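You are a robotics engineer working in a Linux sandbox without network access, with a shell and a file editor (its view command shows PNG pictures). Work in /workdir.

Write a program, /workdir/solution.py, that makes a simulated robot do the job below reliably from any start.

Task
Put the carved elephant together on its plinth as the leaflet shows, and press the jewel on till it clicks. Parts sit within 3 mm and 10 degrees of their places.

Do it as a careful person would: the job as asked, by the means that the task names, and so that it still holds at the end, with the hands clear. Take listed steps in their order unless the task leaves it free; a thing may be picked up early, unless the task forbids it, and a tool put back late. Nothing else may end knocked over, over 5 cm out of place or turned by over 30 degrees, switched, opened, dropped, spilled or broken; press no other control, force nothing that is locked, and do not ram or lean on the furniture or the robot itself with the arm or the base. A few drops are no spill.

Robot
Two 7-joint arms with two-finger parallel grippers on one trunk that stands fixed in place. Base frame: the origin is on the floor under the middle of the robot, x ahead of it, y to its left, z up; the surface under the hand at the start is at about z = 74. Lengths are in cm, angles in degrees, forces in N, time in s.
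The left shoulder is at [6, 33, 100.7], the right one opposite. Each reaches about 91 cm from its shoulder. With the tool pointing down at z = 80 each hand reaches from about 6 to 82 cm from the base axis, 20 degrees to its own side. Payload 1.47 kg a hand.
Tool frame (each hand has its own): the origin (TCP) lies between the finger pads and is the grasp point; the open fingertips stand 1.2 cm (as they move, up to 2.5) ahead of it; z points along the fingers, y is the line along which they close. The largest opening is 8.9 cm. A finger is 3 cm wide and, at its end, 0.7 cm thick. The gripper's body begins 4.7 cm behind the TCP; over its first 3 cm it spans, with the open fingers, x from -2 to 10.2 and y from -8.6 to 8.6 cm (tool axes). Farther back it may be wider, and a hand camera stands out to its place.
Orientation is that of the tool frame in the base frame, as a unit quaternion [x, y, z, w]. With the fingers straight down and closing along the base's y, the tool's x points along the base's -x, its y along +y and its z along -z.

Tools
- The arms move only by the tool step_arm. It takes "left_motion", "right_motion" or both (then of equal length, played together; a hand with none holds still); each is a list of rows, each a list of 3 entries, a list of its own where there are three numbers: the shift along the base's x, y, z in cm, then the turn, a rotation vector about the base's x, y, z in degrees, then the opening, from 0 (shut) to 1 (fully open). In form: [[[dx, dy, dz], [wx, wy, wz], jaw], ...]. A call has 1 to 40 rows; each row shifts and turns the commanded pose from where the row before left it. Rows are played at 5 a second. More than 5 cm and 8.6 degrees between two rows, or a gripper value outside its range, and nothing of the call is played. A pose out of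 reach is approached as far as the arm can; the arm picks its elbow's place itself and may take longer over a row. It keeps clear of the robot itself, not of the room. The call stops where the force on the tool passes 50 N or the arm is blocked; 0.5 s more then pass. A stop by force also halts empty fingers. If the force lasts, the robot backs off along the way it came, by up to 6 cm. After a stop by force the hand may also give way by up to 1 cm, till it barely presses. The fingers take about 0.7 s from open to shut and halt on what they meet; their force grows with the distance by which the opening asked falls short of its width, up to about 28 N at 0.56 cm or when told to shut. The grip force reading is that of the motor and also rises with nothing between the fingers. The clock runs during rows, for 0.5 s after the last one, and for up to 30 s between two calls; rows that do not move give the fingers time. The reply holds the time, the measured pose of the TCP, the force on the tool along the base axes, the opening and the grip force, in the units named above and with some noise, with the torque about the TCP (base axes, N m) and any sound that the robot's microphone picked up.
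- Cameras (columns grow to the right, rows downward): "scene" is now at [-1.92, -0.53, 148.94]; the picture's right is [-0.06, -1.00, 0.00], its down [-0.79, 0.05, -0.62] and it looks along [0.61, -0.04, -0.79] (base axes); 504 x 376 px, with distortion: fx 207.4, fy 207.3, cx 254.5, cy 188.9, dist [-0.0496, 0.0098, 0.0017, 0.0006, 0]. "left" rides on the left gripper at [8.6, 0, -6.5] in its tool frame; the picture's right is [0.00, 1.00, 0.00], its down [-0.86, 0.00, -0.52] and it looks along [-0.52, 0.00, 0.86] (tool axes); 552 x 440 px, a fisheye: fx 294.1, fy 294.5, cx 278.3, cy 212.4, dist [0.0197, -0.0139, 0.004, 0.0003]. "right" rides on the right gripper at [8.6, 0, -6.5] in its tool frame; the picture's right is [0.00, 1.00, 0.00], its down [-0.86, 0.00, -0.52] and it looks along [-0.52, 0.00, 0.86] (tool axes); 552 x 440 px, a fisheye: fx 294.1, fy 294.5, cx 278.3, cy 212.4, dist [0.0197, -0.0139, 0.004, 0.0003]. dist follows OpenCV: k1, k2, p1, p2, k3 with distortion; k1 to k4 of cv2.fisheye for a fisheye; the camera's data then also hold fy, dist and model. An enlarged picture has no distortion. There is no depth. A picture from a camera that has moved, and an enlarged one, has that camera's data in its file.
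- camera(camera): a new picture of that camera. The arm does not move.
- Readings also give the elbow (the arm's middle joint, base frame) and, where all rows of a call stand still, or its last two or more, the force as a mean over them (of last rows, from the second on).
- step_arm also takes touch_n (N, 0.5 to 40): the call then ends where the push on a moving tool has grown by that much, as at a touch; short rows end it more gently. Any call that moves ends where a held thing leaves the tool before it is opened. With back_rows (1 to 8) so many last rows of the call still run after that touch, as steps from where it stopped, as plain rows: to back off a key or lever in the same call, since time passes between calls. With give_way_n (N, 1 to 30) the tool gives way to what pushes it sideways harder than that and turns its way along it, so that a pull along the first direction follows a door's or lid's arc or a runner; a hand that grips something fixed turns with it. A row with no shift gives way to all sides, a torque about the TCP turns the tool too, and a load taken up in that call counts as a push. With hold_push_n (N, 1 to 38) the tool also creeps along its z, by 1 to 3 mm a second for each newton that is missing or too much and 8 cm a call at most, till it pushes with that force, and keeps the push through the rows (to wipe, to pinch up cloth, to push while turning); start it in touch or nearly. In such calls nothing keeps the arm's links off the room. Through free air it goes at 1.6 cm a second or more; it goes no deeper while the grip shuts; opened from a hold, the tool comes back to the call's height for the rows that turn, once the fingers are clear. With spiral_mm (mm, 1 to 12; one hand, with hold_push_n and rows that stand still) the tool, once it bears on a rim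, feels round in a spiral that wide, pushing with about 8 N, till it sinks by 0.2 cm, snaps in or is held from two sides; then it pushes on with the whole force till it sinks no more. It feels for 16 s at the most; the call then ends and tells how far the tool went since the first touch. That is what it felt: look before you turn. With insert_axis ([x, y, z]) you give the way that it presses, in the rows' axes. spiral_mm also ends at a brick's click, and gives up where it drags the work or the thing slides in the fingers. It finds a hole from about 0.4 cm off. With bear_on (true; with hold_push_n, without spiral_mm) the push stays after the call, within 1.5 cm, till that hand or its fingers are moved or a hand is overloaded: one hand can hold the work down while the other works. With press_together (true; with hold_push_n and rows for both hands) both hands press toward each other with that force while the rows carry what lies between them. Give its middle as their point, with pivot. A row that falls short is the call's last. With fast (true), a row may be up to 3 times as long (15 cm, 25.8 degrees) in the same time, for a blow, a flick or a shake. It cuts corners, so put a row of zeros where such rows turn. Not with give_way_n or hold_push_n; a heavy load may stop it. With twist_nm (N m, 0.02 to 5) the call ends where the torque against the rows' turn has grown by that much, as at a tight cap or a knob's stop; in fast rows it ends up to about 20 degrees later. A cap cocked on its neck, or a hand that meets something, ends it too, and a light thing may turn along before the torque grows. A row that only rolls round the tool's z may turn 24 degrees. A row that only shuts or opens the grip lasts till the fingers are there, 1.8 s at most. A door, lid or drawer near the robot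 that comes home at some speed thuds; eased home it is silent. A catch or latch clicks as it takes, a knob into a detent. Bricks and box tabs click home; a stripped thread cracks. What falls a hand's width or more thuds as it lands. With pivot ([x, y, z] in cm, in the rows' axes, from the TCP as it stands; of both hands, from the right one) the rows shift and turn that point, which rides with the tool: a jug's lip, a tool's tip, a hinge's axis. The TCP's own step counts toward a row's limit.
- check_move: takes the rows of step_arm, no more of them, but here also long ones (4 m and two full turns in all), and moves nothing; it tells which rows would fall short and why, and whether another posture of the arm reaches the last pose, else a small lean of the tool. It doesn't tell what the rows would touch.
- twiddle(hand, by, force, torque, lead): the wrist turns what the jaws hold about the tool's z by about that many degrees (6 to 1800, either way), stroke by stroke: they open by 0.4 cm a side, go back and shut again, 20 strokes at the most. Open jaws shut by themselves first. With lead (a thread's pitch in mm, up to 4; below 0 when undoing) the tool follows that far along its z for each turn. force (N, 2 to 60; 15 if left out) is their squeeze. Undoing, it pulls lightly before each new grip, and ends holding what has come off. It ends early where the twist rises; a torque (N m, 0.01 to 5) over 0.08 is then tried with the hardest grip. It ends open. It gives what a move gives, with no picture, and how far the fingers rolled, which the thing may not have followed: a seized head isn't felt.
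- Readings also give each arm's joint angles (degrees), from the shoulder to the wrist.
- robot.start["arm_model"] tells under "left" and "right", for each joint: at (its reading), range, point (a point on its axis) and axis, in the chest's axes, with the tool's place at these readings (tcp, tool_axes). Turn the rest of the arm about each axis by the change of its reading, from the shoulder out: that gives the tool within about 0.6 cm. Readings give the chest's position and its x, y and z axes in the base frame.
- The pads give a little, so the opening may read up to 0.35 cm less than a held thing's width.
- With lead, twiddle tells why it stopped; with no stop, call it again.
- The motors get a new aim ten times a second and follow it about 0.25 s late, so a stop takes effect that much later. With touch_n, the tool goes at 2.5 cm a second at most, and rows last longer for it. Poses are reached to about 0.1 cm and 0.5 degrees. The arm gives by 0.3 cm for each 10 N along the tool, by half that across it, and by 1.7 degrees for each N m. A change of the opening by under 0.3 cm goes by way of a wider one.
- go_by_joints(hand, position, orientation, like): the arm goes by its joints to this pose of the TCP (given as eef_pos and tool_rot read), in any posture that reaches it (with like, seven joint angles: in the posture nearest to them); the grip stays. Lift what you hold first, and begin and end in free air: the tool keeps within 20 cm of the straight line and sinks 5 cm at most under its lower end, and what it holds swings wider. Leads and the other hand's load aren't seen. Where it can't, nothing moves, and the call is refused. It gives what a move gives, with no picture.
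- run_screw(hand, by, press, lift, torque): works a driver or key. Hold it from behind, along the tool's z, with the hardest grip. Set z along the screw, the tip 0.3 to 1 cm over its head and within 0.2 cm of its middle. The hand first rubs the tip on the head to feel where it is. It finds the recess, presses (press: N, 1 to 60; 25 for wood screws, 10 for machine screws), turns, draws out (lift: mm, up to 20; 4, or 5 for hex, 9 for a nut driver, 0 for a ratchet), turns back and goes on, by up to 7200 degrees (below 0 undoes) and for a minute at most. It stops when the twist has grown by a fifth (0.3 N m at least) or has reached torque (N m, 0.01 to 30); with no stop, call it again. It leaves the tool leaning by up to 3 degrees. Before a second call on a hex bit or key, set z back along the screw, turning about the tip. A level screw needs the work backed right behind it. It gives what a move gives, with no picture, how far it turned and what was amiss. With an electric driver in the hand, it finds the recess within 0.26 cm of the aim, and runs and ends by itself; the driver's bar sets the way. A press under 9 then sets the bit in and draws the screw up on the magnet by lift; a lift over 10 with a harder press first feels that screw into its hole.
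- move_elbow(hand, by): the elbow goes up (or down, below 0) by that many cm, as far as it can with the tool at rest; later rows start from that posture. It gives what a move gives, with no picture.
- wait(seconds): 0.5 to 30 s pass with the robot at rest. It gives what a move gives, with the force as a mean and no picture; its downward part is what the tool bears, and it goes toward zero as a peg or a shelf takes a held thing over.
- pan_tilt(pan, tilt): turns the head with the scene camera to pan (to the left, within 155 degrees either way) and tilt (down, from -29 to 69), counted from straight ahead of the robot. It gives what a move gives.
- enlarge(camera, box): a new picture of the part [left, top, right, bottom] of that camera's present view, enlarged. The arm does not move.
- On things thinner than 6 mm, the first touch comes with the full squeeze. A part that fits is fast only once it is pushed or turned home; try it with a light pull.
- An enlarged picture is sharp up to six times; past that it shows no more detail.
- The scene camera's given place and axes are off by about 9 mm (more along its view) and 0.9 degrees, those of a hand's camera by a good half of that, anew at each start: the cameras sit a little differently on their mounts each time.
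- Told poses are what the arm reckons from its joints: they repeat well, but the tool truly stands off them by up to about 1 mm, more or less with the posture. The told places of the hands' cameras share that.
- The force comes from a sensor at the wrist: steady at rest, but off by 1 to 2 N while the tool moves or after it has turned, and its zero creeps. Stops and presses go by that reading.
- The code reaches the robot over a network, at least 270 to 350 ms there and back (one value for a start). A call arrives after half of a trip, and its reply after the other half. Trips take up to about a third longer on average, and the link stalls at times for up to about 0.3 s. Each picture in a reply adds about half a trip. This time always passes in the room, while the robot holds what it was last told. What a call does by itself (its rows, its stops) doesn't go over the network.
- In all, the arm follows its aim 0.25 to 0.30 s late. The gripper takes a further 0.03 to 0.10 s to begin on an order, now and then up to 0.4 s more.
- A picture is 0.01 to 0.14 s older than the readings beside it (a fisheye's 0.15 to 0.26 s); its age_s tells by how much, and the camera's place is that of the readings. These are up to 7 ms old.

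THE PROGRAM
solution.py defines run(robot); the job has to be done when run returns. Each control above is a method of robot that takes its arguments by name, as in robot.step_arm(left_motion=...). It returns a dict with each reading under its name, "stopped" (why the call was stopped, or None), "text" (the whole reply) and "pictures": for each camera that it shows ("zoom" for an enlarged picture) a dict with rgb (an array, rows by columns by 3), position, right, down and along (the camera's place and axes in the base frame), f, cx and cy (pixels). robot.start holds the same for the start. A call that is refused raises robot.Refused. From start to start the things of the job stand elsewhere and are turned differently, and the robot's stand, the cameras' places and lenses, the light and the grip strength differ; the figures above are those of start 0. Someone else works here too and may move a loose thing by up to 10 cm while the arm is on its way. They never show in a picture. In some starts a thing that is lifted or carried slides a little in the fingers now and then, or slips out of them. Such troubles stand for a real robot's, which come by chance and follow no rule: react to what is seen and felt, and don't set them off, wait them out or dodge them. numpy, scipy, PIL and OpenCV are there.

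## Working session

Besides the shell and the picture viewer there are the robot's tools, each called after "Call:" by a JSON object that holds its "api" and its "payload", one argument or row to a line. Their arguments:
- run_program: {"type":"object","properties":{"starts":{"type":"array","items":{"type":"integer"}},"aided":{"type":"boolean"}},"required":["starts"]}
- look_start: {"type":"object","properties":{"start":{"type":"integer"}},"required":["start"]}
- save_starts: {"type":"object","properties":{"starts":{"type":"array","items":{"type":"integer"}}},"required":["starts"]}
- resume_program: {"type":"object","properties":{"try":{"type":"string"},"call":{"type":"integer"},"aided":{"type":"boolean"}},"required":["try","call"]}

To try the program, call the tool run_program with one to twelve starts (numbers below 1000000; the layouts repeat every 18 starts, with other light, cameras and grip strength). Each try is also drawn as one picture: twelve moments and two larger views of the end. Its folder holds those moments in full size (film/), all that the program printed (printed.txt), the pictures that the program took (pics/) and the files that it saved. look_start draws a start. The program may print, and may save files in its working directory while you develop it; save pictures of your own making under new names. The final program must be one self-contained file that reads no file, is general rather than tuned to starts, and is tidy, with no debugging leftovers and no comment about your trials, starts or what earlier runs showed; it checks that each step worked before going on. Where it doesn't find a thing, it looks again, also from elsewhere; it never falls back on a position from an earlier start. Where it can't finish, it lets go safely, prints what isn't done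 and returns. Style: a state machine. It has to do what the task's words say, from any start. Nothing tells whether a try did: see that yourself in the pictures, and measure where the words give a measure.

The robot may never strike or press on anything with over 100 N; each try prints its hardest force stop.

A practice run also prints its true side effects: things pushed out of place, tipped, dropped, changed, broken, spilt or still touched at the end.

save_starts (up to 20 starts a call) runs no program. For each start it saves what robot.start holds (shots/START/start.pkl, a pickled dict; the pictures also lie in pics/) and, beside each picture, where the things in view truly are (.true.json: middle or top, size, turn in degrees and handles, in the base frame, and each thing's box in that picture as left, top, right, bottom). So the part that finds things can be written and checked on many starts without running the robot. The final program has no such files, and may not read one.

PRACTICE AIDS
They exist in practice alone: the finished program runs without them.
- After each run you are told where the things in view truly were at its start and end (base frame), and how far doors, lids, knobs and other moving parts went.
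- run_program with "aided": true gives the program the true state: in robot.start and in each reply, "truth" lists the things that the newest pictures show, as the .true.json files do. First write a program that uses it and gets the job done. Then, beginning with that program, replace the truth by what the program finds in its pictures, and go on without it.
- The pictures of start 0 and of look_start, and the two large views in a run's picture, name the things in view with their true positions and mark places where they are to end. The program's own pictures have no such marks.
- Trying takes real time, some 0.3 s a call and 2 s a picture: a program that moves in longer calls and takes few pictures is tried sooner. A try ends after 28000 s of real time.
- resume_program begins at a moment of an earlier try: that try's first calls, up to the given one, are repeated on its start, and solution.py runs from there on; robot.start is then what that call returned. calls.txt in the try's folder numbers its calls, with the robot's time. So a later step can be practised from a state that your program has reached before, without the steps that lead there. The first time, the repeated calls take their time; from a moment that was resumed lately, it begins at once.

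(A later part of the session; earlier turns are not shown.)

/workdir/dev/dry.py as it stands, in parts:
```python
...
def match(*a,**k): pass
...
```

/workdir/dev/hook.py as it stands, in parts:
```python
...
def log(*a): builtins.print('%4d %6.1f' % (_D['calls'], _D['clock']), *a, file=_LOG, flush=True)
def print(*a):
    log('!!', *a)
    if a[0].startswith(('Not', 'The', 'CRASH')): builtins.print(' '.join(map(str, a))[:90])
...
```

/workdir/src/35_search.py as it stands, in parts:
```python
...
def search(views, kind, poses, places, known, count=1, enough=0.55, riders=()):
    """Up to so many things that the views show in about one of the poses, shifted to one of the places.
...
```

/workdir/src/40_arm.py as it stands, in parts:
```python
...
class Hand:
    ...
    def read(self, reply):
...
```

Call:
{"api": "run_program", "payload": {
  "starts": [18,19,22,6,7,9,10,11,12,14,15,16],
  "aided": true
}}

```text
start 18: the program ran to its end; ended at 1013 s after 557 calls; force stops 0; side effects: none; picture: runs/020_start18/film.png
truly, at the start (base frame, cm): oval plinth middle [60.6, -2.1, 74.9], turned -1.0 degrees; elephant leg middle [55.6, 11.7, 77.2], turned 141.0 degrees; elephant leg middle [59.4, 16.5, 77.2], turned 169.0 degrees; elephant leg middle [62.8, -14.4, 77.2], turned -49.0 degrees; elephant leg middle [60.7, 11.0, 77.2], turned -166.0 degrees; elephant body middle [48.9, 24.3, 77.9], turned 111.0 degrees; elephant head middle [68.2, -27.1, 77.0], turned -102.0 degrees; elephant ear middle [57.4, -25.4, 78.1], turned 79.0 degrees; elephant ear middle [56.2, -31.9, 78.1], turned 79.0 degrees; elephant tail middle [64.2, -9.3, 74.5], turned -76.0 degrees; wooden tusk middle [75.5, -42.6, 75.7], turned -115.0 degrees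; wooden tusk middle [80.0, -44.8, 75.7], turned -115.0 degrees; saddle middle [43.0, -18.4, 76.2], turned 26.0 degrees; lotus cup middle [52.6, -12.9, 75.5], turned 96.0 degrees; flame jewel middle [45.7, 3.3, 75.7], turned -39.0 degrees; ear holder middle [56.1, -31.9, 76.6], turned -101.0 degrees
truly, at the end (base frame, cm): oval plinth middle [60.5, -2.1, 74.9], turned -1.0 degrees; elephant leg middle [63.5, -3.6, 78.0], turned -100.0 degrees; elephant leg middle [63.6, -0.6, 78.0], turned -117.0 degrees; elephant leg middle [57.6, -0.5, 78.0], turned 40.0 degrees; elephant leg middle [57.5, -3.6, 78.0], turned 133.0 degrees; elephant body middle [58.7, -2.0, 84.3], turned 178.0 degrees; elephant head middle [50.6, -1.8, 85.6], turned 179.0 degrees; elephant ear middle [57.4, -25.4, 78.1], turned 79.0 degrees; elephant ear middle [56.2, -31.9, 78.1], turned 79.0 degrees; elephant tail middle [64.2, -9.3, 74.5], turned -76.0 degrees; wooden tusk middle [48.7, -4.3, 83.7], turned 117.0 degrees; wooden tusk middle [86.1, -46.7, 74.4], turned 172.0 degrees; saddle middle [60.6, -2.1, 85.1], turned -1.0 degrees; lotus cup middle [52.6, -12.9, 75.5], turned 96.0 degrees; flame jewel middle [45.7, 3.3, 75.7], turned -39.0 degrees; ear holder middle [56.1, -31.9, 76.6], turned -101.0 degrees
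Not done: right tusk, left ear, right ear, tail, cup, jewel

start 19: the program ran to its end; ended at 1539 s after 794 calls; force stops 0; side effects: elephant tail on the floor; picture: runs/020_start19/film.png
truly, at the start (base frame, cm): oval plinth middle [65.5, -5.4, 74.9], turned 179.0 degrees; elephant leg middle [57.3, 17.0, 77.2], turned -148.0 degrees; elephant leg middle [60.5, 11.0, 77.2], turned 15.0 degrees; elephant leg middle [79.2, 27.2, 77.2], turned -46.0 degrees; elephant leg middle [41.8, -8.5, 77.2], turned 78.0 degrees; elephant body middle [51.9, 30.5, 77.9], turned 93.0 degrees; elephant head middle [67.8, -18.0, 77.0], turned -82.0 degrees; elephant ear middle [49.7, -19.6, 78.1], turned 122.0 degrees; elephant ear middle [53.3, -25.2, 78.1], turned 122.0 degrees; elephant tail middle [85.7, -39.0, 74.5], turned 45.0 degrees; wooden tusk middle [65.9, -41.4, 75.7], turned -102.0 degrees; wooden tusk middle [70.8, -42.4, 75.7], turned -102.0 degrees; saddle middle [42.8, -0.5, 76.2], turned -119.0 degrees; lotus cup middle [49.2, 11.4, 75.5], turned 28.0 degrees; flame jewel middle [51.5, -4.1, 75.7], turned -93.0 degrees; ear holder middle [53.2, -25.2, 76.6], turned -58.0 degrees
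truly, at the end (base frame, cm): oval plinth middle [65.5, -5.3, 74.9], turned 179.0 degrees; elephant leg middle [68.5, -4.0, 78.0], turned -73.0 degrees; elephant leg middle [62.5, -6.8, 78.0], turned 54.0 degrees; elephant leg middle [62.5, -3.8, 78.0], turned -107.0 degrees; elephant leg middle [68.5, -7.0, 78.0], turned -88.0 degrees; elephant body middle [63.7, -5.4, 84.3], turned 179.0 degrees; elephant head middle [55.6, -5.2, 85.6], turned 178.0 degrees; elephant ear middle [57.8, -7.7, 85.8], turned 180.0 degrees; elephant ear middle [58.0, -2.8, 85.8], turned -3.0 degrees; elephant tail middle [34.7, 22.8, 0.5], turned 104.0 degrees; wooden tusk middle [53.8, -2.7, 83.7], turned -123.0 degrees; wooden tusk middle [53.7, -7.7, 83.6], turned 118.0 degrees; saddle middle [65.5, -5.4, 85.1], turned 179.0 degrees; lotus cup middle [49.2, 11.4, 75.5], turned 28.0 degrees; flame jewel middle [42.2, -11.5, 75.7], turned -63.0 degrees; ear holder middle [53.3, -25.2, 76.6], turned -58.0 degrees
Not done: tail, cup, jewel

start 22: the program ran to its end; ended at 1500 s after 794 calls; force stops 0; side effects: none; picture: runs/020_start22/film.png
truly, at the start (base frame, cm): oval plinth middle [62.8, -5.9, 74.9], turned -81.0 degrees; elephant leg middle [80.4, 36.0, 77.2], turned 68.0 degrees; elephant leg middle [47.0, 18.0, 77.2], turned -100.0 degrees; elephant leg middle [47.4, 23.2, 77.2], turned 44.0 degrees; elephant leg middle [65.9, 10.8, 77.2], turned 100.0 degrees; elephant body middle [62.3, 23.6, 78.0], turned -105.0 degrees; elephant head middle [74.0, -22.5, 77.0], turned -104.0 degrees; elephant ear middle [60.2, -27.6, 78.1], turned 94.0 degrees; elephant ear middle [60.7, -34.2, 78.1], turned 94.0 degrees; elephant tail middle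 [68.9, -11.0, 75.1], turned 179.0 degrees; wooden tusk middle [83.0, -33.5, 75.7], turned -64.0 degrees; wooden tusk middle [87.5, -31.3, 75.7], turned -64.0 degrees; saddle middle [50.1, -1.9, 76.2], turned 55.0 degrees; lotus cup middle [49.7, -17.5, 75.5], turned -54.0 degrees; flame jewel middle [52.2, -23.7, 75.7], turned 28.0 degrees; leg holder middle [74.0, 23.0, 75.0], turned -90.0 degrees
truly, at the end (base frame, cm): oval plinth middle [62.8, -5.9, 74.9], turned -81.0 degrees; elephant leg middle [60.9, -3.2, 78.0], turned -88.0 degrees; elephant leg middle [64.8, -8.7, 78.0], turned 47.0 degrees; elephant leg middle [61.8, -9.1, 78.0], turned 68.0 degrees; elephant leg middle [63.8, -2.7, 78.0], turned 154.0 degrees; elephant body middle [62.5, -4.1, 84.3], turned 99.0 degrees; elephant head middle [61.2, 3.9, 85.6], turned 99.0 degrees; elephant ear middle [59.1, 1.2, 85.8], turned 98.0 degrees; elephant ear middle [64.0, 1.9, 85.8], turned -81.0 degrees; elephant tail middle [68.9, -11.0, 75.1], turned 179.0 degrees; wooden tusk middle [58.4, 5.3, 83.7], turned 38.0 degrees; wooden tusk middle [63.4, 6.1, 83.7], turned 159.0 degrees; saddle middle [62.8, -6.0, 85.1], turned 99.0 degrees; lotus cup middle [49.7, -17.5, 75.5], turned -54.0 degrees; flame jewel middle [52.2, -23.7, 75.7], turned 28.0 degrees
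Not done: tail, cup, jewel

start 6: the program ran to its end; ended at 1500 s after 850 calls; force stops 0; side effects: none; picture: runs/020_start6/film.png
truly, at the start (base frame, cm): oval plinth middle [46.3, -4.0, 74.9], turned 177.0 degrees; elephant leg middle [41.1, 10.7, 77.2], turned -137.0 degrees; elephant leg middle [35.1, 12.6, 77.2], turned 49.0 degrees; elephant leg middle [52.3, 31.0, 77.2], turned 161.0 degrees; elephant leg middle [59.2, -8.6, 77.2], turned 69.0 degrees; elephant body middle [49.7, 11.8, 78.0], turned -91.0 degrees; elephant head middle [62.2, -30.8, 77.0], turned -89.0 degrees; elephant ear middle [47.2, -30.4, 78.1], turned 97.0 degrees; elephant ear middle [48.0, -36.9, 78.1], turned 97.0 degrees; elephant tail middle [64.3, -12.2, 74.5], turned 141.0 degrees; wooden tusk middle [64.2, -41.4, 75.7], turned -81.0 degrees; wooden tusk middle [69.1, -40.6, 75.7], turned -81.0 degrees; saddle middle [31.8, 4.9, 76.2], turned -23.0 degrees; lotus cup middle [34.5, -13.9, 75.5], turned 20.0 degrees; flame jewel middle [38.3, -34.3, 75.7], turned 153.0 degrees; ear holder middle [47.9, -36.9, 76.6], turned -83.0 degrees
truly, at the end (base frame, cm): oval plinth middle [46.3, -4.0, 74.9], turned 177.0 degrees; elephant leg middle [49.4, -2.7, 78.0], turned -66.0 degrees; elephant leg middle [49.2, -5.7, 78.0], turned -120.0 degrees; elephant leg middle [43.2, -5.4, 78.0], turned -113.0 degrees; elephant leg middle [43.4, -2.3, 78.0], turned -160.0 degrees; elephant body middle [44.4, -3.9, 84.3], turned 177.0 degrees; elephant head middle [36.3, -3.4, 85.6], turned 176.0 degrees; elephant ear middle [38.5, -6.1, 85.8], turned 176.0 degrees; elephant ear middle [38.8, -1.2, 85.8], turned -5.0 degrees; elephant tail middle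 [51.6, -4.3, 84.2], turned 177.0 degrees; wooden tusk middle [34.3, -5.9, 83.6], turned 115.0 degrees; wooden tusk middle [34.7, -0.8, 83.7], turned -123.0 degrees; saddle middle [46.3, -4.0, 85.1], turned -3.0 degrees; lotus cup middle [46.4, -4.0, 88.8], turned 176.0 degrees; flame jewel middle [46.4, -4.0, 91.1], turned 73.0 degrees; ear holder middle [47.9, -37.0, 76.6], turned -83.0 degrees
The elephant is together and the jewel has clicked.

start 7: the program ran to its end; ended at 1310 s after 730 calls; force stops 0; side effects: elephant tail is still touched; picture: runs/020_start7/film.png
truly, at the start (base frame, cm): oval plinth middle [43.5, -11.7, 74.9], turned 101.0 degrees; elephant leg middle [31.2, 7.4, 77.2], turned -26.0 degrees; elephant leg middle [52.4, 19.1, 77.2], turned 149.0 degrees; elephant leg middle [66.7, 23.2, 77.2], turned 165.0 degrees; elephant leg middle [61.2, -22.7, 77.2], turned 160.0 degrees; elephant body middle [44.6, 8.1, 77.9], turned 77.0 degrees; elephant head middle [57.4, -31.9, 77.0], turned -101.0 degrees; elephant ear middle [46.7, -31.5, 78.1], turned 83.0 degrees; elephant ear middle [45.9, -38.0, 78.1], turned 83.0 degrees; elephant tail middle [72.3, -37.4, 74.5], turned 49.0 degrees; wooden tusk middle [58.2, -48.0, 75.7], turned -60.0 degrees; wooden tusk middle [62.6, -45.5, 75.7], turned -61.0 degrees; saddle middle [31.4, 0.5, 76.2], turned 74.0 degrees; lotus cup middle [57.5, -2.5, 75.5], turned 71.0 degrees; flame jewel middle [31.2, -17.3, 75.7], turned 112.0 degrees; ear holder middle [45.8, -38.0, 76.6], turned -97.0 degrees
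truly, at the end (base frame, cm): oval plinth middle [43.6, -11.7, 74.9], turned 101.0 degrees; elephant leg middle [45.6, -14.4, 78.0], turned 91.0 degrees; elephant leg middle [42.7, -15.0, 78.0], turned -168.0 degrees; elephant leg middle [41.5, -9.1, 78.0], turned -1.0 degrees; elephant leg middle [44.5, -8.5, 78.0], turned -142.0 degrees; elephant body middle [43.2, -9.9, 84.3], turned 102.0 degrees; elephant head middle [41.5, -2.0, 85.6], turned 101.0 degrees; elephant ear middle [44.4, -3.9, 85.8], turned -80.0 degrees; elephant ear middle [39.6, -4.8, 85.8], turned 101.0 degrees; elephant tail middle [40.4, 18.7, 96.6], turned 42.0 degrees; wooden tusk middle [38.7, -0.7, 83.6], turned 42.0 degrees; wooden tusk middle [43.7, 0.3, 83.6], turned 162.0 degrees; saddle middle [43.6, -11.8, 85.1], turned 102.0 degrees; lotus cup middle [57.5, -2.5, 75.5], turned 71.0 degrees; flame jewel middle [31.2, -17.3, 75.7], turned 112.0 degrees; leg holder middle [59.0, 13.0, 75.0], turned -90.0 degrees
Not done: tail, cup, jewel

start 9: the program ran to its end; ended at 1244 s after 700 calls; force stops 0; side effects: none; picture: runs/020_start9/film.png
truly, at the start (base frame, cm): oval plinth middle [49.9, -8.8, 74.9], turned -99.0 degrees; elephant leg middle [51.3, 12.2, 77.2], turned -169.0 degrees; elephant leg middle [53.7, 26.6, 77.2], turned 14.0 degrees; elephant leg middle [73.2, 11.3, 77.2], turned -171.0 degrees; elephant leg middle [60.5, -9.2, 77.2], turned 107.0 degrees; elephant body middle [35.7, 15.0, 77.9], turned 119.0 degrees; elephant head middle [52.6, -30.1, 77.0], turned -85.0 degrees; elephant ear middle [40.5, -32.0, 78.1], turned 74.0 degrees; elephant ear middle [38.7, -38.3, 78.1], turned 74.0 degrees; elephant tail middle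 [34.0, -43.9, 75.2], turned -44.0 degrees; wooden tusk middle [54.6, -51.5, 75.7], turned -77.0 degrees; wooden tusk middle [59.5, -50.4, 75.7], turned -77.0 degrees; saddle middle [35.6, -20.8, 76.2], turned 12.0 degrees; lotus cup middle [34.3, -6.5, 75.5], turned 59.0 degrees; flame jewel middle [40.9, -1.1, 75.7], turned -179.0 degrees; ear holder middle [38.7, -38.3, 76.6], turned -106.0 degrees
truly, at the end (base frame, cm): oval plinth middle [49.9, -8.8, 74.9], turned -99.0 degrees; elephant leg middle [50.9, -12.0, 78.0], turned -117.0 degrees; elephant leg middle [48.0, -11.6, 78.0], turned 6.0 degrees; elephant leg middle [48.9, -5.7, 78.0], turned 108.0 degrees; elephant leg middle [51.8, -6.1, 78.0], turned 145.0 degrees; elephant body middle [50.2, -7.0, 84.3], turned 81.0 degrees; elephant head middle [51.5, 1.0, 85.6], turned 79.0 degrees; elephant ear middle [53.5, -1.8, 85.8], turned -101.0 degrees; elephant ear middle [48.7, -0.9, 85.8], turned 80.0 degrees; elephant tail middle [34.0, -43.9, 75.2], turned -43.0 degrees; wooden tusk middle [49.4, 3.3, 83.7], turned 17.0 degrees; wooden tusk middle [54.4, 2.3, 83.6], turned 138.0 degrees; saddle middle [49.9, -8.9, 85.1], turned 81.0 degrees; lotus cup middle [34.3, -6.5, 75.5], turned 59.0 degrees; flame jewel middle [40.9, -1.1, 75.7], turned -179.0 degrees; ear holder middle [38.6, -38.3, 76.6], turned -106.0 degrees
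Not done: tail, cup, jewel

start 10: the program ran to its end; ended at 1255 s after 627 calls; force stops 0; side effects: none; picture: runs/020_start10/film.png
truly, at the start (base frame, cm): oval plinth middle [68.1, -1.1, 74.9], turned 96.0 degrees; elephant leg middle [83.8, 24.6, 77.2], turned 174.0 degrees; elephant leg middle [43.4, -1.0, 77.2], turned 162.0 degrees; elephant leg middle [72.9, 25.3, 75.2], turned -89.0 degrees; elephant leg middle [72.4, 17.3, 77.2], turned 70.0 degrees; elephant body middle [53.6, 31.4, 77.9], turned 69.0 degrees; elephant head middle [70.0, -18.2, 77.0], turned -64.0 degrees; elephant ear middle [55.6, -18.6, 78.1], turned 104.0 degrees; elephant ear middle [57.1, -25.0, 78.1], turned 104.0 degrees; elephant tail middle [63.9, -32.3, 75.1], turned -12.0 degrees; wooden tusk middle [79.7, -36.8, 75.7], turned -67.0 degrees; wooden tusk middle [84.3, -34.8, 75.7], turned -67.0 degrees; saddle middle [46.4, 13.8, 76.2], turned 68.0 degrees; lotus cup middle [54.5, 4.2, 75.5], turned -125.0 degrees; flame jewel middle [45.1, -29.5, 75.7], turned 133.0 degrees; leg holder middle [64.7, 23.7, 75.0], turned -87.0 degrees
truly, at the end (base frame, cm): oval plinth middle [68.1, -1.1, 74.9], turned 96.0 degrees; elephant leg middle [66.3, 1.7, 78.0], turned -135.0 degrees; elephant leg middle [69.9, -4.0, 78.0], turned 107.0 degrees; elephant leg middle [69.3, 1.9, 78.0], turned 128.0 degrees; elephant leg middle [66.9, -4.3, 78.0], turned 91.0 degrees; elephant body middle [67.9, 0.6, 84.3], turned 95.0 degrees; elephant head middle [67.2, 8.7, 85.6], turned 96.0 degrees; elephant ear middle [55.6, -18.6, 78.1], turned 104.0 degrees; elephant ear middle [57.1, -25.0, 78.1], turned 104.0 degrees; elephant tail middle [63.9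, -32.3, 75.1], turned -12.0 degrees; wooden tusk middle [64.5, 10.3, 83.7], turned 55.0 degrees; wooden tusk middle [43.7, -13.5, 74.4], turned -62.0 degrees; saddle middle [68.0, -1.2, 85.1], turned 95.0 degrees; lotus cup middle [54.5, 4.2, 75.5], turned -125.0 degrees; flame jewel middle [45.1, -29.5, 75.7], turned 133.0 degrees; ear holder middle [57.1, -25.0, 76.6], turned -76.0 degrees
Not done: right tusk, left ear, right ear, tail, cup, jewel

start 11: the program did not end by itself; ended at 101 s after 35 calls; force stops 0; side effects: none; picture: runs/020_start11/film.png
truly, at the start (base frame, cm): oval plinth middle [61.2, -16.7, 74.9], turned -173.0 degrees; elephant leg middle [55.4, 25.2, 77.2], turned 171.0 degrees; elephant leg middle [64.2, 27.4, 77.2], turned -164.0 degrees; elephant leg middle [48.4, -6.3, 77.2], turned 108.0 degrees; elephant leg middle [63.6, -2.2, 77.2], turned 16.0 degrees; elephant body middle [41.7, 18.3, 77.9], turned 145.0 degrees; elephant head middle [65.7, -35.0, 77.0], turned -82.0 degrees; elephant ear middle [54.0, -37.3, 78.1], turned 90.0 degrees; elephant ear middle [54.0, -43.9, 78.1], turned 90.0 degrees; elephant tail middle [59.9, -29.6, 74.5], turned 92.0 degrees; wooden tusk middle [72.0, -48.1, 75.7], turned -73.0 degrees; wooden tusk middle [76.8, -46.6, 75.7], turned -73.0 degrees; saddle middle [53.6, 6.1, 76.2], turned 9.0 degrees; lotus cup middle [38.1, -24.6, 75.5], turned -148.0 degrees; flame jewel middle [38.8, 6.1, 75.7], turned 106.0 degrees; leg holder middle [64.0, 13.0, 75.0], turned -90.0 degrees
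truly, at the end (base frame, cm): oval plinth middle [61.2, -16.7, 74.9], turned -173.0 degrees; elephant leg middle [55.4, 25.2, 77.2], turned 171.0 degrees; elephant leg middle [64.2, 27.4, 77.2], turned -164.0 degrees; elephant leg middle [48.4, -6.3, 77.2], turned 108.0 degrees; elephant leg middle [63.6, -2.2, 77.2], turned 16.0 degrees; elephant body middle [41.7, 18.3, 77.9], turned 145.0 degrees; elephant head middle [65.7, -35.0, 77.0], turned -82.0 degrees; elephant ear middle [54.0, -37.3, 78.1], turned 90.0 degrees; elephant ear middle [54.0, -43.9, 78.1], turned 90.0 degrees; elephant tail middle [59.9, -29.6, 74.5], turned 92.0 degrees; wooden tusk middle [72.0, -48.1, 75.7], turned -73.0 degrees; wooden tusk middle [76.8, -46.6, 75.7], turned -73.0 degrees; saddle middle [53.6, 6.1, 76.2], turned 9.0 degrees; lotus cup middle [38.1, -24.6, 75.5], turned -148.0 degrees; flame jewel middle [38.8, 6.1, 75.7], turned 106.0 degrees; ear holder middle [53.9, -43.9, 76.6], turned -90.0 degrees

start 12: the program ran to its end; ended at 2041 s after 581 calls; force stops 0; side effects: none; picture: runs/020_start12/film.png
truly, at the start (base frame, cm): oval plinth middle [51.1, -2.2, 74.9], turned -86.0 degrees; elephant leg middle [52.8, 22.0, 77.2], turned 33.0 degrees; elephant leg middle [62.3, 6.8, 77.2], turned 5.0 degrees; elephant leg middle [62.2, -5.0, 77.2], turned -92.0 degrees; elephant leg middle [37.0, 0.7, 77.2], turned 18.0 degrees; elephant body middle [59.2, 38.0, 77.9], turned -177.0 degrees; elephant head middle [58.7, -23.1, 77.0], turned -77.0 degrees; elephant ear middle [44.7, -21.2, 78.1], turned 66.0 degrees; elephant ear middle [42.0, -27.2, 78.1], turned 66.0 degrees; elephant tail middle [54.4, -18.2, 74.5], turned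 -33.0 degrees; wooden tusk middle [69.3, -34.8, 75.7], turned -115.0 degrees; wooden tusk middle [73.8, -37.0, 75.7], turned -115.0 degrees; saddle middle [33.7, 7.9, 76.2], turned 125.0 degrees; lotus cup middle [43.2, 24.6, 75.5], turned 37.0 degrees; flame jewel middle [65.2, -23.2, 75.7], turned 128.0 degrees; leg holder middle [59.0, 23.0, 75.0], turned -90.0 degrees
truly, at the end (base frame, cm): oval plinth middle [51.1, -2.2, 74.9], turned -86.0 degrees; elephant leg middle [49.8, -5.3, 78.0], turned 52.0 degrees; elephant leg middle [49.4, 0.7, 78.0], turned 114.0 degrees; elephant leg middle [52.4, 0.9, 78.0], turned -14.0 degrees; elephant leg middle [52.8, -5.1, 78.0], turned 142.0 degrees; elephant body middle [51.0, -0.3, 84.3], turned 94.0 degrees; elephant head middle [49.7, -13.2, 77.0], turned 168.0 degrees; elephant ear middle [44.7, -21.2, 78.1], turned 66.0 degrees; elephant ear middle [42.0, -27.2, 78.1], turned 66.0 degrees; elephant tail middle [51.4, -17.2, 74.5], turned -21.0 degrees; wooden tusk middle [69.3, -34.8, 75.7], turned -115.0 degrees; wooden tusk middle [73.8, -37.0, 75.7], turned -115.0 degrees; saddle middle [51.2, -2.2, 85.1], turned 94.0 degrees; lotus cup middle [43.2, 24.6, 75.5], turned 37.0 degrees; flame jewel middle [65.2, -23.2, 75.7], turned 128.0 degrees; ear holder middle [42.0, -27.2, 76.6], turned -114.0 degrees
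Not done: head, left tusk, right tusk, left ear, right ear, tail, cup, jewel

start 14: the program ran to its end; ended at 1258 s after 637 calls; force stops 0; side effects: none; picture: runs/020_start14/film.png
truly, at the start (base frame, cm): oval plinth middle [63.4, -6.6, 74.9], turned -91.0 degrees; elephant leg middle [70.1, 6.3, 77.2], turned 93.0 degrees; elephant leg middle [39.7, 5.9, 77.2], turned -80.0 degrees; elephant leg middle [64.4, 8.1, 77.2], turned -172.0 degrees; elephant leg middle [75.6, 29.5, 77.2], turned 28.0 degrees; elephant body middle [51.2, 32.7, 77.9], turned -153.0 degrees; elephant head middle [66.2, -26.4, 77.0], turned -116.0 degrees; elephant ear middle [51.5, -21.7, 78.1], turned 105.0 degrees; elephant ear middle [53.2, -28.0, 78.1], turned 105.0 degrees; elephant tail middle [66.2, -47.9, 74.5], turned -135.0 degrees; wooden tusk middle [74.3, -38.5, 75.7], turned -89.0 degrees; wooden tusk middle [79.2, -38.3, 75.7], turned -89.0 degrees; saddle middle [52.8, 20.6, 76.2], turned -142.0 degrees; lotus cup middle [48.2, 7.1, 75.5], turned 121.0 degrees; flame jewel middle [42.7, -19.1, 75.7], turned -137.0 degrees; ear holder middle [53.2, -28.1, 76.6], turned -75.0 degrees
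truly, at the end (base frame, cm): oval plinth middle [63.4, -6.7, 74.9], turned -91.0 degrees; elephant leg middle [64.9, -3.8, 78.0], turned 79.0 degrees; elephant leg middle [64.8, -9.8, 78.0], turned -21.0 degrees; elephant leg middle [61.8, -9.7, 78.0], turned -170.0 degrees; elephant leg middle [61.9, -3.7, 78.0], turned 43.0 degrees; elephant body middle [63.4, -4.9, 84.3], turned 89.0 degrees; elephant head middle [63.7, 3.2, 85.6], turned 84.0 degrees; elephant ear middle [51.5, -21.7, 78.1], turned 105.0 degrees; elephant ear middle [53.2, -28.0, 78.1], turned 105.0 degrees; elephant tail middle [66.2, -47.9, 74.5], turned -135.0 degrees; wooden tusk middle [61.3, 5.3, 83.6], turned 24.0 degrees; wooden tusk middle [49.2, -9.2, 74.4], turned -116.0 degrees; saddle middle [63.3, -6.8, 85.1], turned -91.0 degrees; lotus cup middle [48.2, 7.1, 75.5], turned 121.0 degrees; flame jewel middle [42.7, -19.1, 75.7], turned -137.0 degrees; ear holder middle [53.2, -28.1, 76.6], turned -75.0 degrees
Not done: right tusk, left ear, right ear, tail, cup, jewel

start 15: the program ran to its end; ended at 845 s after 471 calls; force stops 0; side effects: elephant tusk is still touched; picture: runs/020_start15/film.png
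truly, at the start (base frame, cm): oval plinth middle [70.4, -10.8, 74.9], turned -36.0 degrees; elephant leg middle [55.0, 10.4, 77.2], turned 114.0 degrees; elephant leg middle [49.8, 20.3, 77.2], turned -65.0 degrees; elephant leg middle [54.5, -11.7, 77.2], turned -32.0 degrees; elephant leg middle [64.7, 1.8, 77.2], turned 77.0 degrees; elephant body middle [62.1, 15.7, 78.0], turned -89.0 degrees; elephant head middle [77.3, -27.1, 77.0], turned -92.0 degrees; elephant ear middle [61.0, -32.5, 78.1], turned 103.0 degrees; elephant ear middle [62.5, -38.9, 78.1], turned 103.0 degrees; elephant tail middle [53.1, -27.9, 74.5], turned -143.0 degrees; wooden tusk middle [83.7, -38.1, 75.7], turned -75.0 degrees; wooden tusk middle [88.5, -36.9, 75.7], turned -75.0 degrees; saddle middle [49.2, -0.9, 76.2], turned -129.0 degrees; lotus cup middle [49.2, 12.7, 75.5], turned -18.0 degrees; flame jewel middle [54.6, -21.1, 75.7], turned -76.0 degrees; ear holder middle [62.4, -38.9, 76.6], turned -77.0 degrees
truly, at the end (base frame, cm): oval plinth middle [70.4, -10.8, 74.9], turned -36.0 degrees; elephant leg middle [68.8, -7.9, 78.0], turned -146.0 degrees; elephant leg middle [73.6, -11.4, 78.0], turned 47.0 degrees; elephant leg middle [71.9, -13.8, 78.0], turned 38.0 degrees; elephant leg middle [67.0, -10.3, 78.0], turned 162.0 degrees; elephant body middle [68.7, -9.7, 84.3], turned 144.0 degrees; elephant head middle [62.1, -4.9, 85.6], turned 144.0 degrees; elephant ear middle [61.0, -32.5, 78.1], turned 103.0 degrees; elephant ear middle [62.5, -38.9, 78.1], turned 103.0 degrees; elephant tail middle [53.1, -27.9, 74.5], turned -143.0 degrees; wooden tusk middle [73.4, -34.1, 81.3], turned -147.0 degrees; wooden tusk middle [88.5, -36.9, 75.7], turned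 -76.0 degrees; saddle middle [70.2, -10.8, 85.1], turned 144.0 degrees; lotus cup middle [49.2, 12.7, 75.5], turned -18.0 degrees; flame jewel middle [54.6, -21.1, 75.7], turned -76.0 degrees; ear holder middle [62.4, -38.9, 76.6], turned -77.0 degrees
Not done: left tusk, right tusk, left ear, right ear, tail, cup, jewel

start 16: the program did not end by itself; ended at 132 s after 48 calls; force stops 0; side effects: none; picture: runs/020_start16/film.png
truly, at the start (base frame, cm): oval plinth middle [53.6, 1.1, 74.9], turned -130.0 degrees; elephant leg middle [61.7, 14.2, 77.2], turned -98.0 degrees; elephant leg middle [87.5, 26.1, 77.2], turned -102.0 degrees; elephant leg middle [41.5, 21.9, 77.2], turned 150.0 degrees; elephant leg middle [61.4, 30.5, 77.2], turned -50.0 degrees; elephant body middle [53.8, 31.7, 77.9], turned 95.0 degrees; elephant head middle [67.8, -24.5, 77.0], turned -72.0 degrees; elephant ear middle [58.8, -24.4, 78.1], turned 90.0 degrees; elephant ear middle [58.8, -31.0, 78.1], turned 90.0 degrees; elephant tail middle [43.9, -40.6, 74.5], turned -42.0 degrees; wooden tusk middle [74.6, -36.3, 75.7], turned -80.0 degrees; wooden tusk middle [79.5, -35.5, 75.7], turned -80.0 degrees; saddle middle [54.9, 17.7, 76.2], turned -156.0 degrees; lotus cup middle [47.4, -13.4, 75.5], turned 23.0 degrees; flame jewel middle [53.1, -13.7, 75.7], turned -1.0 degrees; ear holder middle [58.7, -31.0, 76.6], turned -90.0 degrees
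truly, at the end (base frame, cm): oval plinth middle [53.6, 1.1, 74.9], turned -130.0 degrees; elephant leg middle [61.7, 14.2, 77.2], turned -98.0 degrees; elephant leg middle [87.5, 26.1, 77.2], turned -102.0 degrees; elephant leg middle [41.5, 21.9, 77.2], turned 150.0 degrees; elephant leg middle [61.4, 30.5, 77.2], turned -50.0 degrees; elephant body middle [53.8, 31.7, 77.9], turned 95.0 degrees; elephant head middle [67.8, -24.5, 77.0], turned -72.0 degrees; elephant ear middle [58.8, -24.4, 78.1], turned 90.0 degrees; elephant ear middle [58.8, -31.0, 78.1], turned 90.0 degrees; elephant tail middle [43.9, -40.6, 74.5], turned -42.0 degrees; wooden tusk middle [74.6, -36.3, 75.7], turned -80.0 degrees; wooden tusk middle [79.5, -35.5, 75.7], turned -80.0 degrees; saddle middle [54.9, 17.7, 76.2], turned -156.0 degrees; lotus cup middle [47.4, -13.4, 75.5], turned 23.0 degrees; flame jewel middle [53.1, -13.7, 75.7], turned -1.0 degrees; leg holder middle [69.0, 23.0, 75.0], turned -90.0 degrees
```

```bash
cd /workdir; tail -c 300 runs/020_start11/printed.txt; dmesg 2>/dev/null | grep -i "killed process" | tail -3 | cut -c1-200; cat > bang.sh <<'E'
#!/bin/bash
for d in /workdir/runs/$1_start*; do echo "== ${d##*start} $(grep END $d/log.txt | sed 's/.*END//')"; grep '!!' $d/log.txt | sed -E 's/^ *([0-9]+) +[0-9.]+ !!/\1/; s/Not done: ([^,]*).*/ND \1/' | cut -c1-130 | uniq -c -f1 | sed -E 's/^ +1 //; s/^ +([0-9]+) /\1x /'; done
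E
chmod +x bang.sh; ./bang.sh 020
```

```text
== 10  real 2170 cpu 377
627 ND right tusk
== 11 
== 12  real 3893 cpu 1498
329 head: the head slipped out of the fingers
3x 388 head: the part is not in sight
2x 531 head: the part is not where it was
581 ND head
== 14  real 2173 cpu 328
501 right tusk: the tusk slipped out of the fingers
3x 553 right tusk: the part is not seen in its seat
637 ND right tusk
== 15  real 1585 cpu 221
377 left tusk: the tusk slipped out of the fingers
5x 409 left tusk: there is no place to set the part down
471 ND left tusk
== 16 
== 18  real 1868 cpu 285
476 right tusk: the fingers did not get hold of the tusk
493 right tusk: neither hand can get at the part
508 right tusk: the part is not where it was
3x 525 right tusk: neither hand can get at the part
557 ND right tusk
== 19  real 2559 cpu 405
408 left tusk: neither hand can get at the part
717 tail: the tail slipped out of the fingers
4x 745 tail: neither hand can get at the part
794 ND tail
== 22  real 2390 cpu 349
234 tail: neither hand can get at the part
503 right tusk: neither hand can get at the part
5x 728 tail: neither hand can get at the part
794 ND tail
== 6  real 2643 cpu 391
595 tail: the tail slipped out of the fingers
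676 cup: the fingers did not get hold of the cup
715 cup: its square hole is not in line with the peg; turning it on by a petal
849 The elephant is together and the jewel has clicked.
== 7  real 2205 cpu 312
631 tail: the fingers did not get hold of the tail
5x 676 tail: there is no place to set the part down
729 ND tail
== 9  real 2236 cpu 341
6x 634 tail: neither hand can get at the part
700 ND tail
```

```bash
cd /workdir; cat > lf.sh <<'E'
#!/bin/bash
# lf.sh RUN from to : everything, compacted
awk -v a=${2:-0} -v b=${3:-99999} '$1>=a && $1<=b' /workdir/runs/$1/log.txt | grep -v "go_b" | sed -E 's/ +/ /g; s/\[ /[/g; s/ \]/]/g; s/^ ([0-9]+) [0-9.]+/\1/; s/'"'"'//g; s/, /,/g; s/ q \[[^]]*\] rows/ r/; s/stopped in row.*asked/TOUCH/; s/\b0\.([0-9])/.\1/g; s/\(real.*//; s/ F \[[^]]*\] w/ w/; s/ doubt / d/; s/ yaw .*//; s/ q \[.*//' | cut -c1-${W:-190}
E
chmod +x lf.sh; ./lf.sh 020_start15 362 410; echo; ./lf.sh 020_start18 462 494
```

```text
365 fit tusk [s,r] moved [-.01 -.11 -.07 .2 -.23 .01] d.078 sup [.92 .95] true-est [.09 .01 -.17]
365 PLAN left tusk 
365 stance right cost 4.8 tilt 30 tip [.21 .68 1.44] dir [.97 .26 -0.]
365 APPROACH left tusk 
366 step r [73.5 -40.64 87.63] w 6.17 r 1 
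369 fit tusk [s,r,r] moved [.02 -.01 .03 -.05 -.07 0.] d.057 sup [.95 1.] true-est [.09 .04 -.15]
369 PICK left tusk 
370 step r [81.08 -38.63 81.69] w 6.17 r 2 
371 step r [83.14 -38.1 77.69] w 6.17 r 15 {touch_n: 3.5} 
372 step r [83.08 -38.09 77.72] w 5.28 r 2 
373 step r [83.09 -38.05 84.69] w 5.28 r 10 
373 ROUTE left tusk 
375 fit tusk [r,s] moved [-0. 0. -0. -.11 .07 .02] d.044 sup [.79 .96] true-est [.07 .09 -.15]
375 stance right cost 4.8 tilt 30 tip [.21 .68 1.44] dir [.97 .26 -0.]
375 SET_DOWN left tusk 
377 !! left tusk: the tusk slipped out of the fingers
377 RECOVER left tusk 
377 SEEK left tusk 
385 stock tusk .76 [73. -34.] MISSING []
385 CHOOSE left tusk 
385 LOCATE left tusk 
392 fit tusk [s,r,r] moved [-.23 .23 .33 4.96 9.16 -1.03] d.098 sup [.59 1.] true-est [.31 -.4 -.07]
392 PLAN left tusk 
392 stance right cost 4.5 tilt 3 tip [-.25 -0. 2.45] dir [-1. 0. -0.]
392 APPROACH left tusk 
393 step r [72.05 -27.71 85.51] w 1.68 r 1 
396 fit tusk [s,r,r,r] moved [0. .01 .02 .32 -.3 -.07] d.082 sup [.6 1.] true-est [.32 -.42 -.08]
396 PICK left tusk 
397 step r [72.67 -33.26 81.03] w 1.68 r 2 
398 step r [72.64 -33.08 76.66] w 1.68 r 15 {touch_n: 3.5} 
399 step r [72.67 -33.08 76.67] w .84 r 2 
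400 step r [72.7 -33.1 83.71] w .84 r 10 
400 ROUTE left tusk 
402 fit tusk [r,s] moved [-0. .01 .01 .16 -.17 .04] d.048 sup [.65 .94] true-est [.3 -.38 -.13]
409 fit tusk [s,r,l,l] moved [-1.08 .06 -.07 -.43 12.39 .42] d.156 sup [.45 .89] true-est [.29 -.25 -.78]
409 stance right cost 4.5 tilt 3 tip [-.25 -0. 2.45] dir [-1. 0. -0.]
409 SET_DOWN left tusk 
409 !! left tusk: there is no place to set the part down
409 RECOVER left tusk 
409 SEEK left tusk 

464 CHOOSE left tusk 
464 LOCATE right tusk 
468 fit tusk [s,r] moved [.01 -.01 -.23 .2 -.13 -.01] d.074 sup [.91 .96] true-est [.12 -.11 -.12]
468 PLAN right tusk 
468 stance right cost 4.5 tilt 15 tip [-.33 .19 1.44] dir [-.87 .5 -0.]
468 APPROACH right tusk 
469 step r [72.4 -44.23 89.83] w 6.19 r 1 
472 fit tusk [s,r,r] moved [.02 .03 -0. -.09 .11 .02] d.054 sup [.94 .95] true-est [.09 -.1 -.09]
472 PICK right tusk 
473 step r [78.49 -43.8 81.85] w 6.19 r 2 
474 step r [79.6 -44.36 77.65] w 6.19 r 15 {touch_n: 3.5} 
475 step r [79.61 -44.31 77.71] w 3.99 r 2 
476 step r [79.61 -44.29 77.6] w 6.16 r 1 
476 !! right tusk: the fingers did not get hold of the tusk
476 RECOVER right tusk 
477 step r [77.99 -43.47 84.38] w 6.16 r 10 
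477 SEEK right tusk 
485 stock tusk .66 [86. -47.] MISSING []
485 CHOOSE right tusk 
485 LOCATE right tusk 
493 fit tusk [s,r,r] moved [-.1 -.12 .25 -.56 5.94 .04] d.100 sup [.83 1.] true-est [.09 -.07 .02]
493 PLAN right tusk 
493 !! right tusk: neither hand can get at the part
493 RECOVER right tusk 
493 SEEK right tusk 
```

```bash
cd /workdir; cat > dev/picks.py <<'E'
import sys,glob,re
run,kind=sys.argv[1:3]
for d in sorted(glob.glob(f'/workdir/runs/{run}_start{sys.argv[3] if len(sys.argv)>3 else "*"}')):
    L=open(d+'/log.txt').read().split('\n'); st=None; out=[]; state=step=''; te=''
    for l in L:
        m=re.match(r'\s*(\d+)\s+[\d.]+ ([A-Z_]{4,}) (.*?) \(real',l)
        if m:
            state,step=m[2],m[3]
            if kind in step:
                if state in('PICK','HAND_OVER'): out.append(f"\n {m[1]} {state[0]} {st} te{te}")
                if state in('SET_DOWN','RELEASE','MEND'): out.append(state[:3])
            continue
        if kind not in step: continue
        if 'true-est' in l: te=re.search(r'true-est (\[.*?\])',l)[1]
        if 'stance' in l: st=re.search(r'stance (.*) q \[',l)[1].replace('right','r').replace('left','l').replace('cost ','c').replace('tilt ','t').replace(' tip','').replace(' dir','')
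        if state in('PICK','HAND_OVER') and 'step' in l:
            if 'stopped' in l: out.append('T')
            if 'rows 2 ' in l and 'touch' in prev: out.append('w'+re.search(r' w (\S+)',l)[1])
        if 'step' in l: prev=l if 'rows 1 ' not in l else prev if 'prev' in dir() else l
        if '!!' in l and 'neither' not in l and 'Not done' not in l and 'no place' not in l: out.append('!'+l.split()[0]+' '+l.split(': ')[-1][4:30])
    s=' '.join(out); s=re.sub(r'\[ +','[',s); s=re.sub(r' +\]',']',s); s=re.sub(r'(?<!\n) +',' ',s); s=re.sub(r'\b0\.(\d)',r'.\1',s); s=re.sub(r'-?0\.(?!\d)','0',s); s=re.sub('(SET )+','SET ',s)
    if s: print(d.split('start')[1],s)
E
python3 dev/picks.py 020 tusk
```

```text
10 
 401 P r c3.4 t31 [.03 0 1.71] [.87 0 .5] te[.15 -.04 .02] w0.8 SET 
 419 P r c10.7 t12 [.04 0 2.58] [-.97 0 .26] te[.13 0 .13] T w0.84 REL 
 483 P r c5.0 t30 [-.65 1.07 1.44] [.5 .87 0] te[.06 .04 .03] w5.28 SET 
 506 P r c3.7 t2 [-.25 0 1.] [-1. 0 0] te[.14 .04 .05] T w0.84 SET 
 526 P r c4.0 t2 [.25 0 1.] [1. 0 0] te[.14 .02 .11] T w0.84 SET 
 551 P r c10.8 t2 [-.25 0 -.1] [-1. 0 0] te[.11 .06 .17] T w0.84 SET 
 575 P r c4.2 t2 [.25 0 .4] [1. 0 0] te[.1 .1 .14] w0.84 SET 
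 603 P r c3.8 t2 [.25 0 1.] [1. 0 0] te[.04 .04 .07] T w0.84 SET
14 
 372 P r c3.1 t46 [-.35 0 2.2] [.71 0 .71] te[.06 -.17 -.17] w0.8 SET 
 400 P l c11.3 t14 [.04 0 2.13] [-.97 0 .26] te[-.04 -.03 -.05] w0.84 REL 
 448 P r c4.6 t15 [.22 .82 1.44] [.87 .5 0] te[.03 -.03 -.23] w5.28 SET 
 474 P r c10.3 t13 [-.04 0 2.58] [.97 0 .26] te[.03 -.06 -.14] T w0.84 SET 
 497 P r c10.7 t14 [.04 0 2.58] [-.97 0 .26] te[-.02 .01 -.08] w0.84 !501 tusk slipped out of the fi 
 517 P r c12.6 t23 [.04 0 3.43] [-.97 0 .26] te[.02 .28 .12] T w0.84 !553 part is not seen in its se !588 part is not seen in its se !624 part is not seen in its se
15 
 369 P r c4.8 t30 [.21 .68 1.44] [.97 .26 0] te[.09 .04 -.15] w5.28 SET !377 tusk slipped out of the fi 
 396 P r c4.5 t3 [-.25 0 2.45] [-1. 0 0] te[.32 -.42 -.08] w0.84 SET SET
18 
 375 P r c4.4 t1 [.42 .42 1.44] [.71 .71 0] te[.05 -.01 -.09] w5.28 SET 
 398 P r c3.9 t2 [.25 0 1.] [1. 0 0] te[.08 .02 0] w0.84 SET 
 417 P r c5.0 t2 [-.25 0 2.45] [-1. 0 0] te[.03 -.01 -.06] w0.84 REL 
 472 P r c4.5 t15 [-.33 .19 1.44] [-.87 .5 0] te[.09 -.1 -.09] w3.99 !476 fingers did not get hold o !508 part is not where it was
19 
 392 P r c2.8 t46 [.35 0 2.2] [-.71 0 .71] te[-.05 -.06 -.11] w0.79 SET 
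 426 P r c3.2 t46 [.35 0 2.2] [-.71 0 .71] te[-.06 -.07 -.09] w0.79 SET 
 456 P r c4.5 t2 [-.25 0 2.45] [-1. 0 0] te[.02 -.03 -.19] w0.82 REL 
 515 P r c4.1 t2 [.25 0 1.] [1. 0 0] te[.05 .02 -.04] w0.82 SET 
 538 P l c3.4 t2 [.25 0 2.05] [1. 0 0] te[.04 .08 -.21] w0.82 REL
22 
 411 P r c5.5 t15 [-.73 .42 1.44] [-.26 .97 0] te[.08 .01 -.13] w5.28 SET 
 436 P l c4.3 t2 [.25 0 2.05] [1. 0 0] te[-.01 .08 -.05] w0.84 REL 
 483 P r c5.2 t45 [-1.3 .58 1.44] [-.26 .97 0] te[.12 .06 -.15] w5.28 SET 
 518 P r c10.7 t13 [.04 0 2.58] [-.97 0 .26] te[-.01 .06 -.07] w0.84 SET 
 546 P r c10.5 t13 [.04 0 2.58] [-.97 0 .26] te[-.04 .07 -.06] w0.84 SET 
 576 P r c10.5 t13 [.04 0 2.58] [-.97 0 .26] te[-.05 .08 -.06] T w0.84 REL
6 
 362 P r c2.9 t46 [.35 0 2.2] [-.71 0 .71] te[.02 .02 -.04] w0.81 SET 
 381 P r c10.8 t14 [-.04 0 2.58] [.97 0 .26] te[.01 .05 .04] T w0.84 REL 
 429 P r c3.4 t31 [.03 0 1.71] [.87 0 .5] te[-.01 .03 -.05] w0.84 SET 
 449 P r c11.0 t14 [-.04 0 2.58] [.97 0 .26] te[-.07 .08 .06] T w0.84 REL
7 
 375 P r c3.4 t31 [.03 0 1.71] [.87 0 .5] te[.09 -.16 .07] w0.84 SET 
 395 P r c5.2 t0 [-.25 0 2.9] [-1. 0 0] te[.06 -.08 -.05] T w0.8 REL 
 445 P r c3.1 t46 [.35 0 2.2] [-.71 0 .71] te[.14 -.23 .09] w0.8 SET 
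 473 P r c3.8 t1 [-.38 0 2.45] [-1. 0 0] te[.09 0 .07] T w0.84 REL
9 
 371 P r c3.0 t46 [.35 0 2.2] [-.71 0 .71] te[-.01 -.01 .08] w0.8 SET 
 398 P r c4.6 t2 [-.25 0 2.45] [-1. 0 0] te[-.07 -.01 .13] T w0.85 REL 
 453 P r c3.0 t46 [.35 0 2.2] [-.71 0 .71] te[-.03 -.12 .07] w0.8 SET 
 476 P r c10.8 t13 [.04 0 2.58] [-.97 0 .26] te[.08 -.03 .18] T w0.85 REL
```

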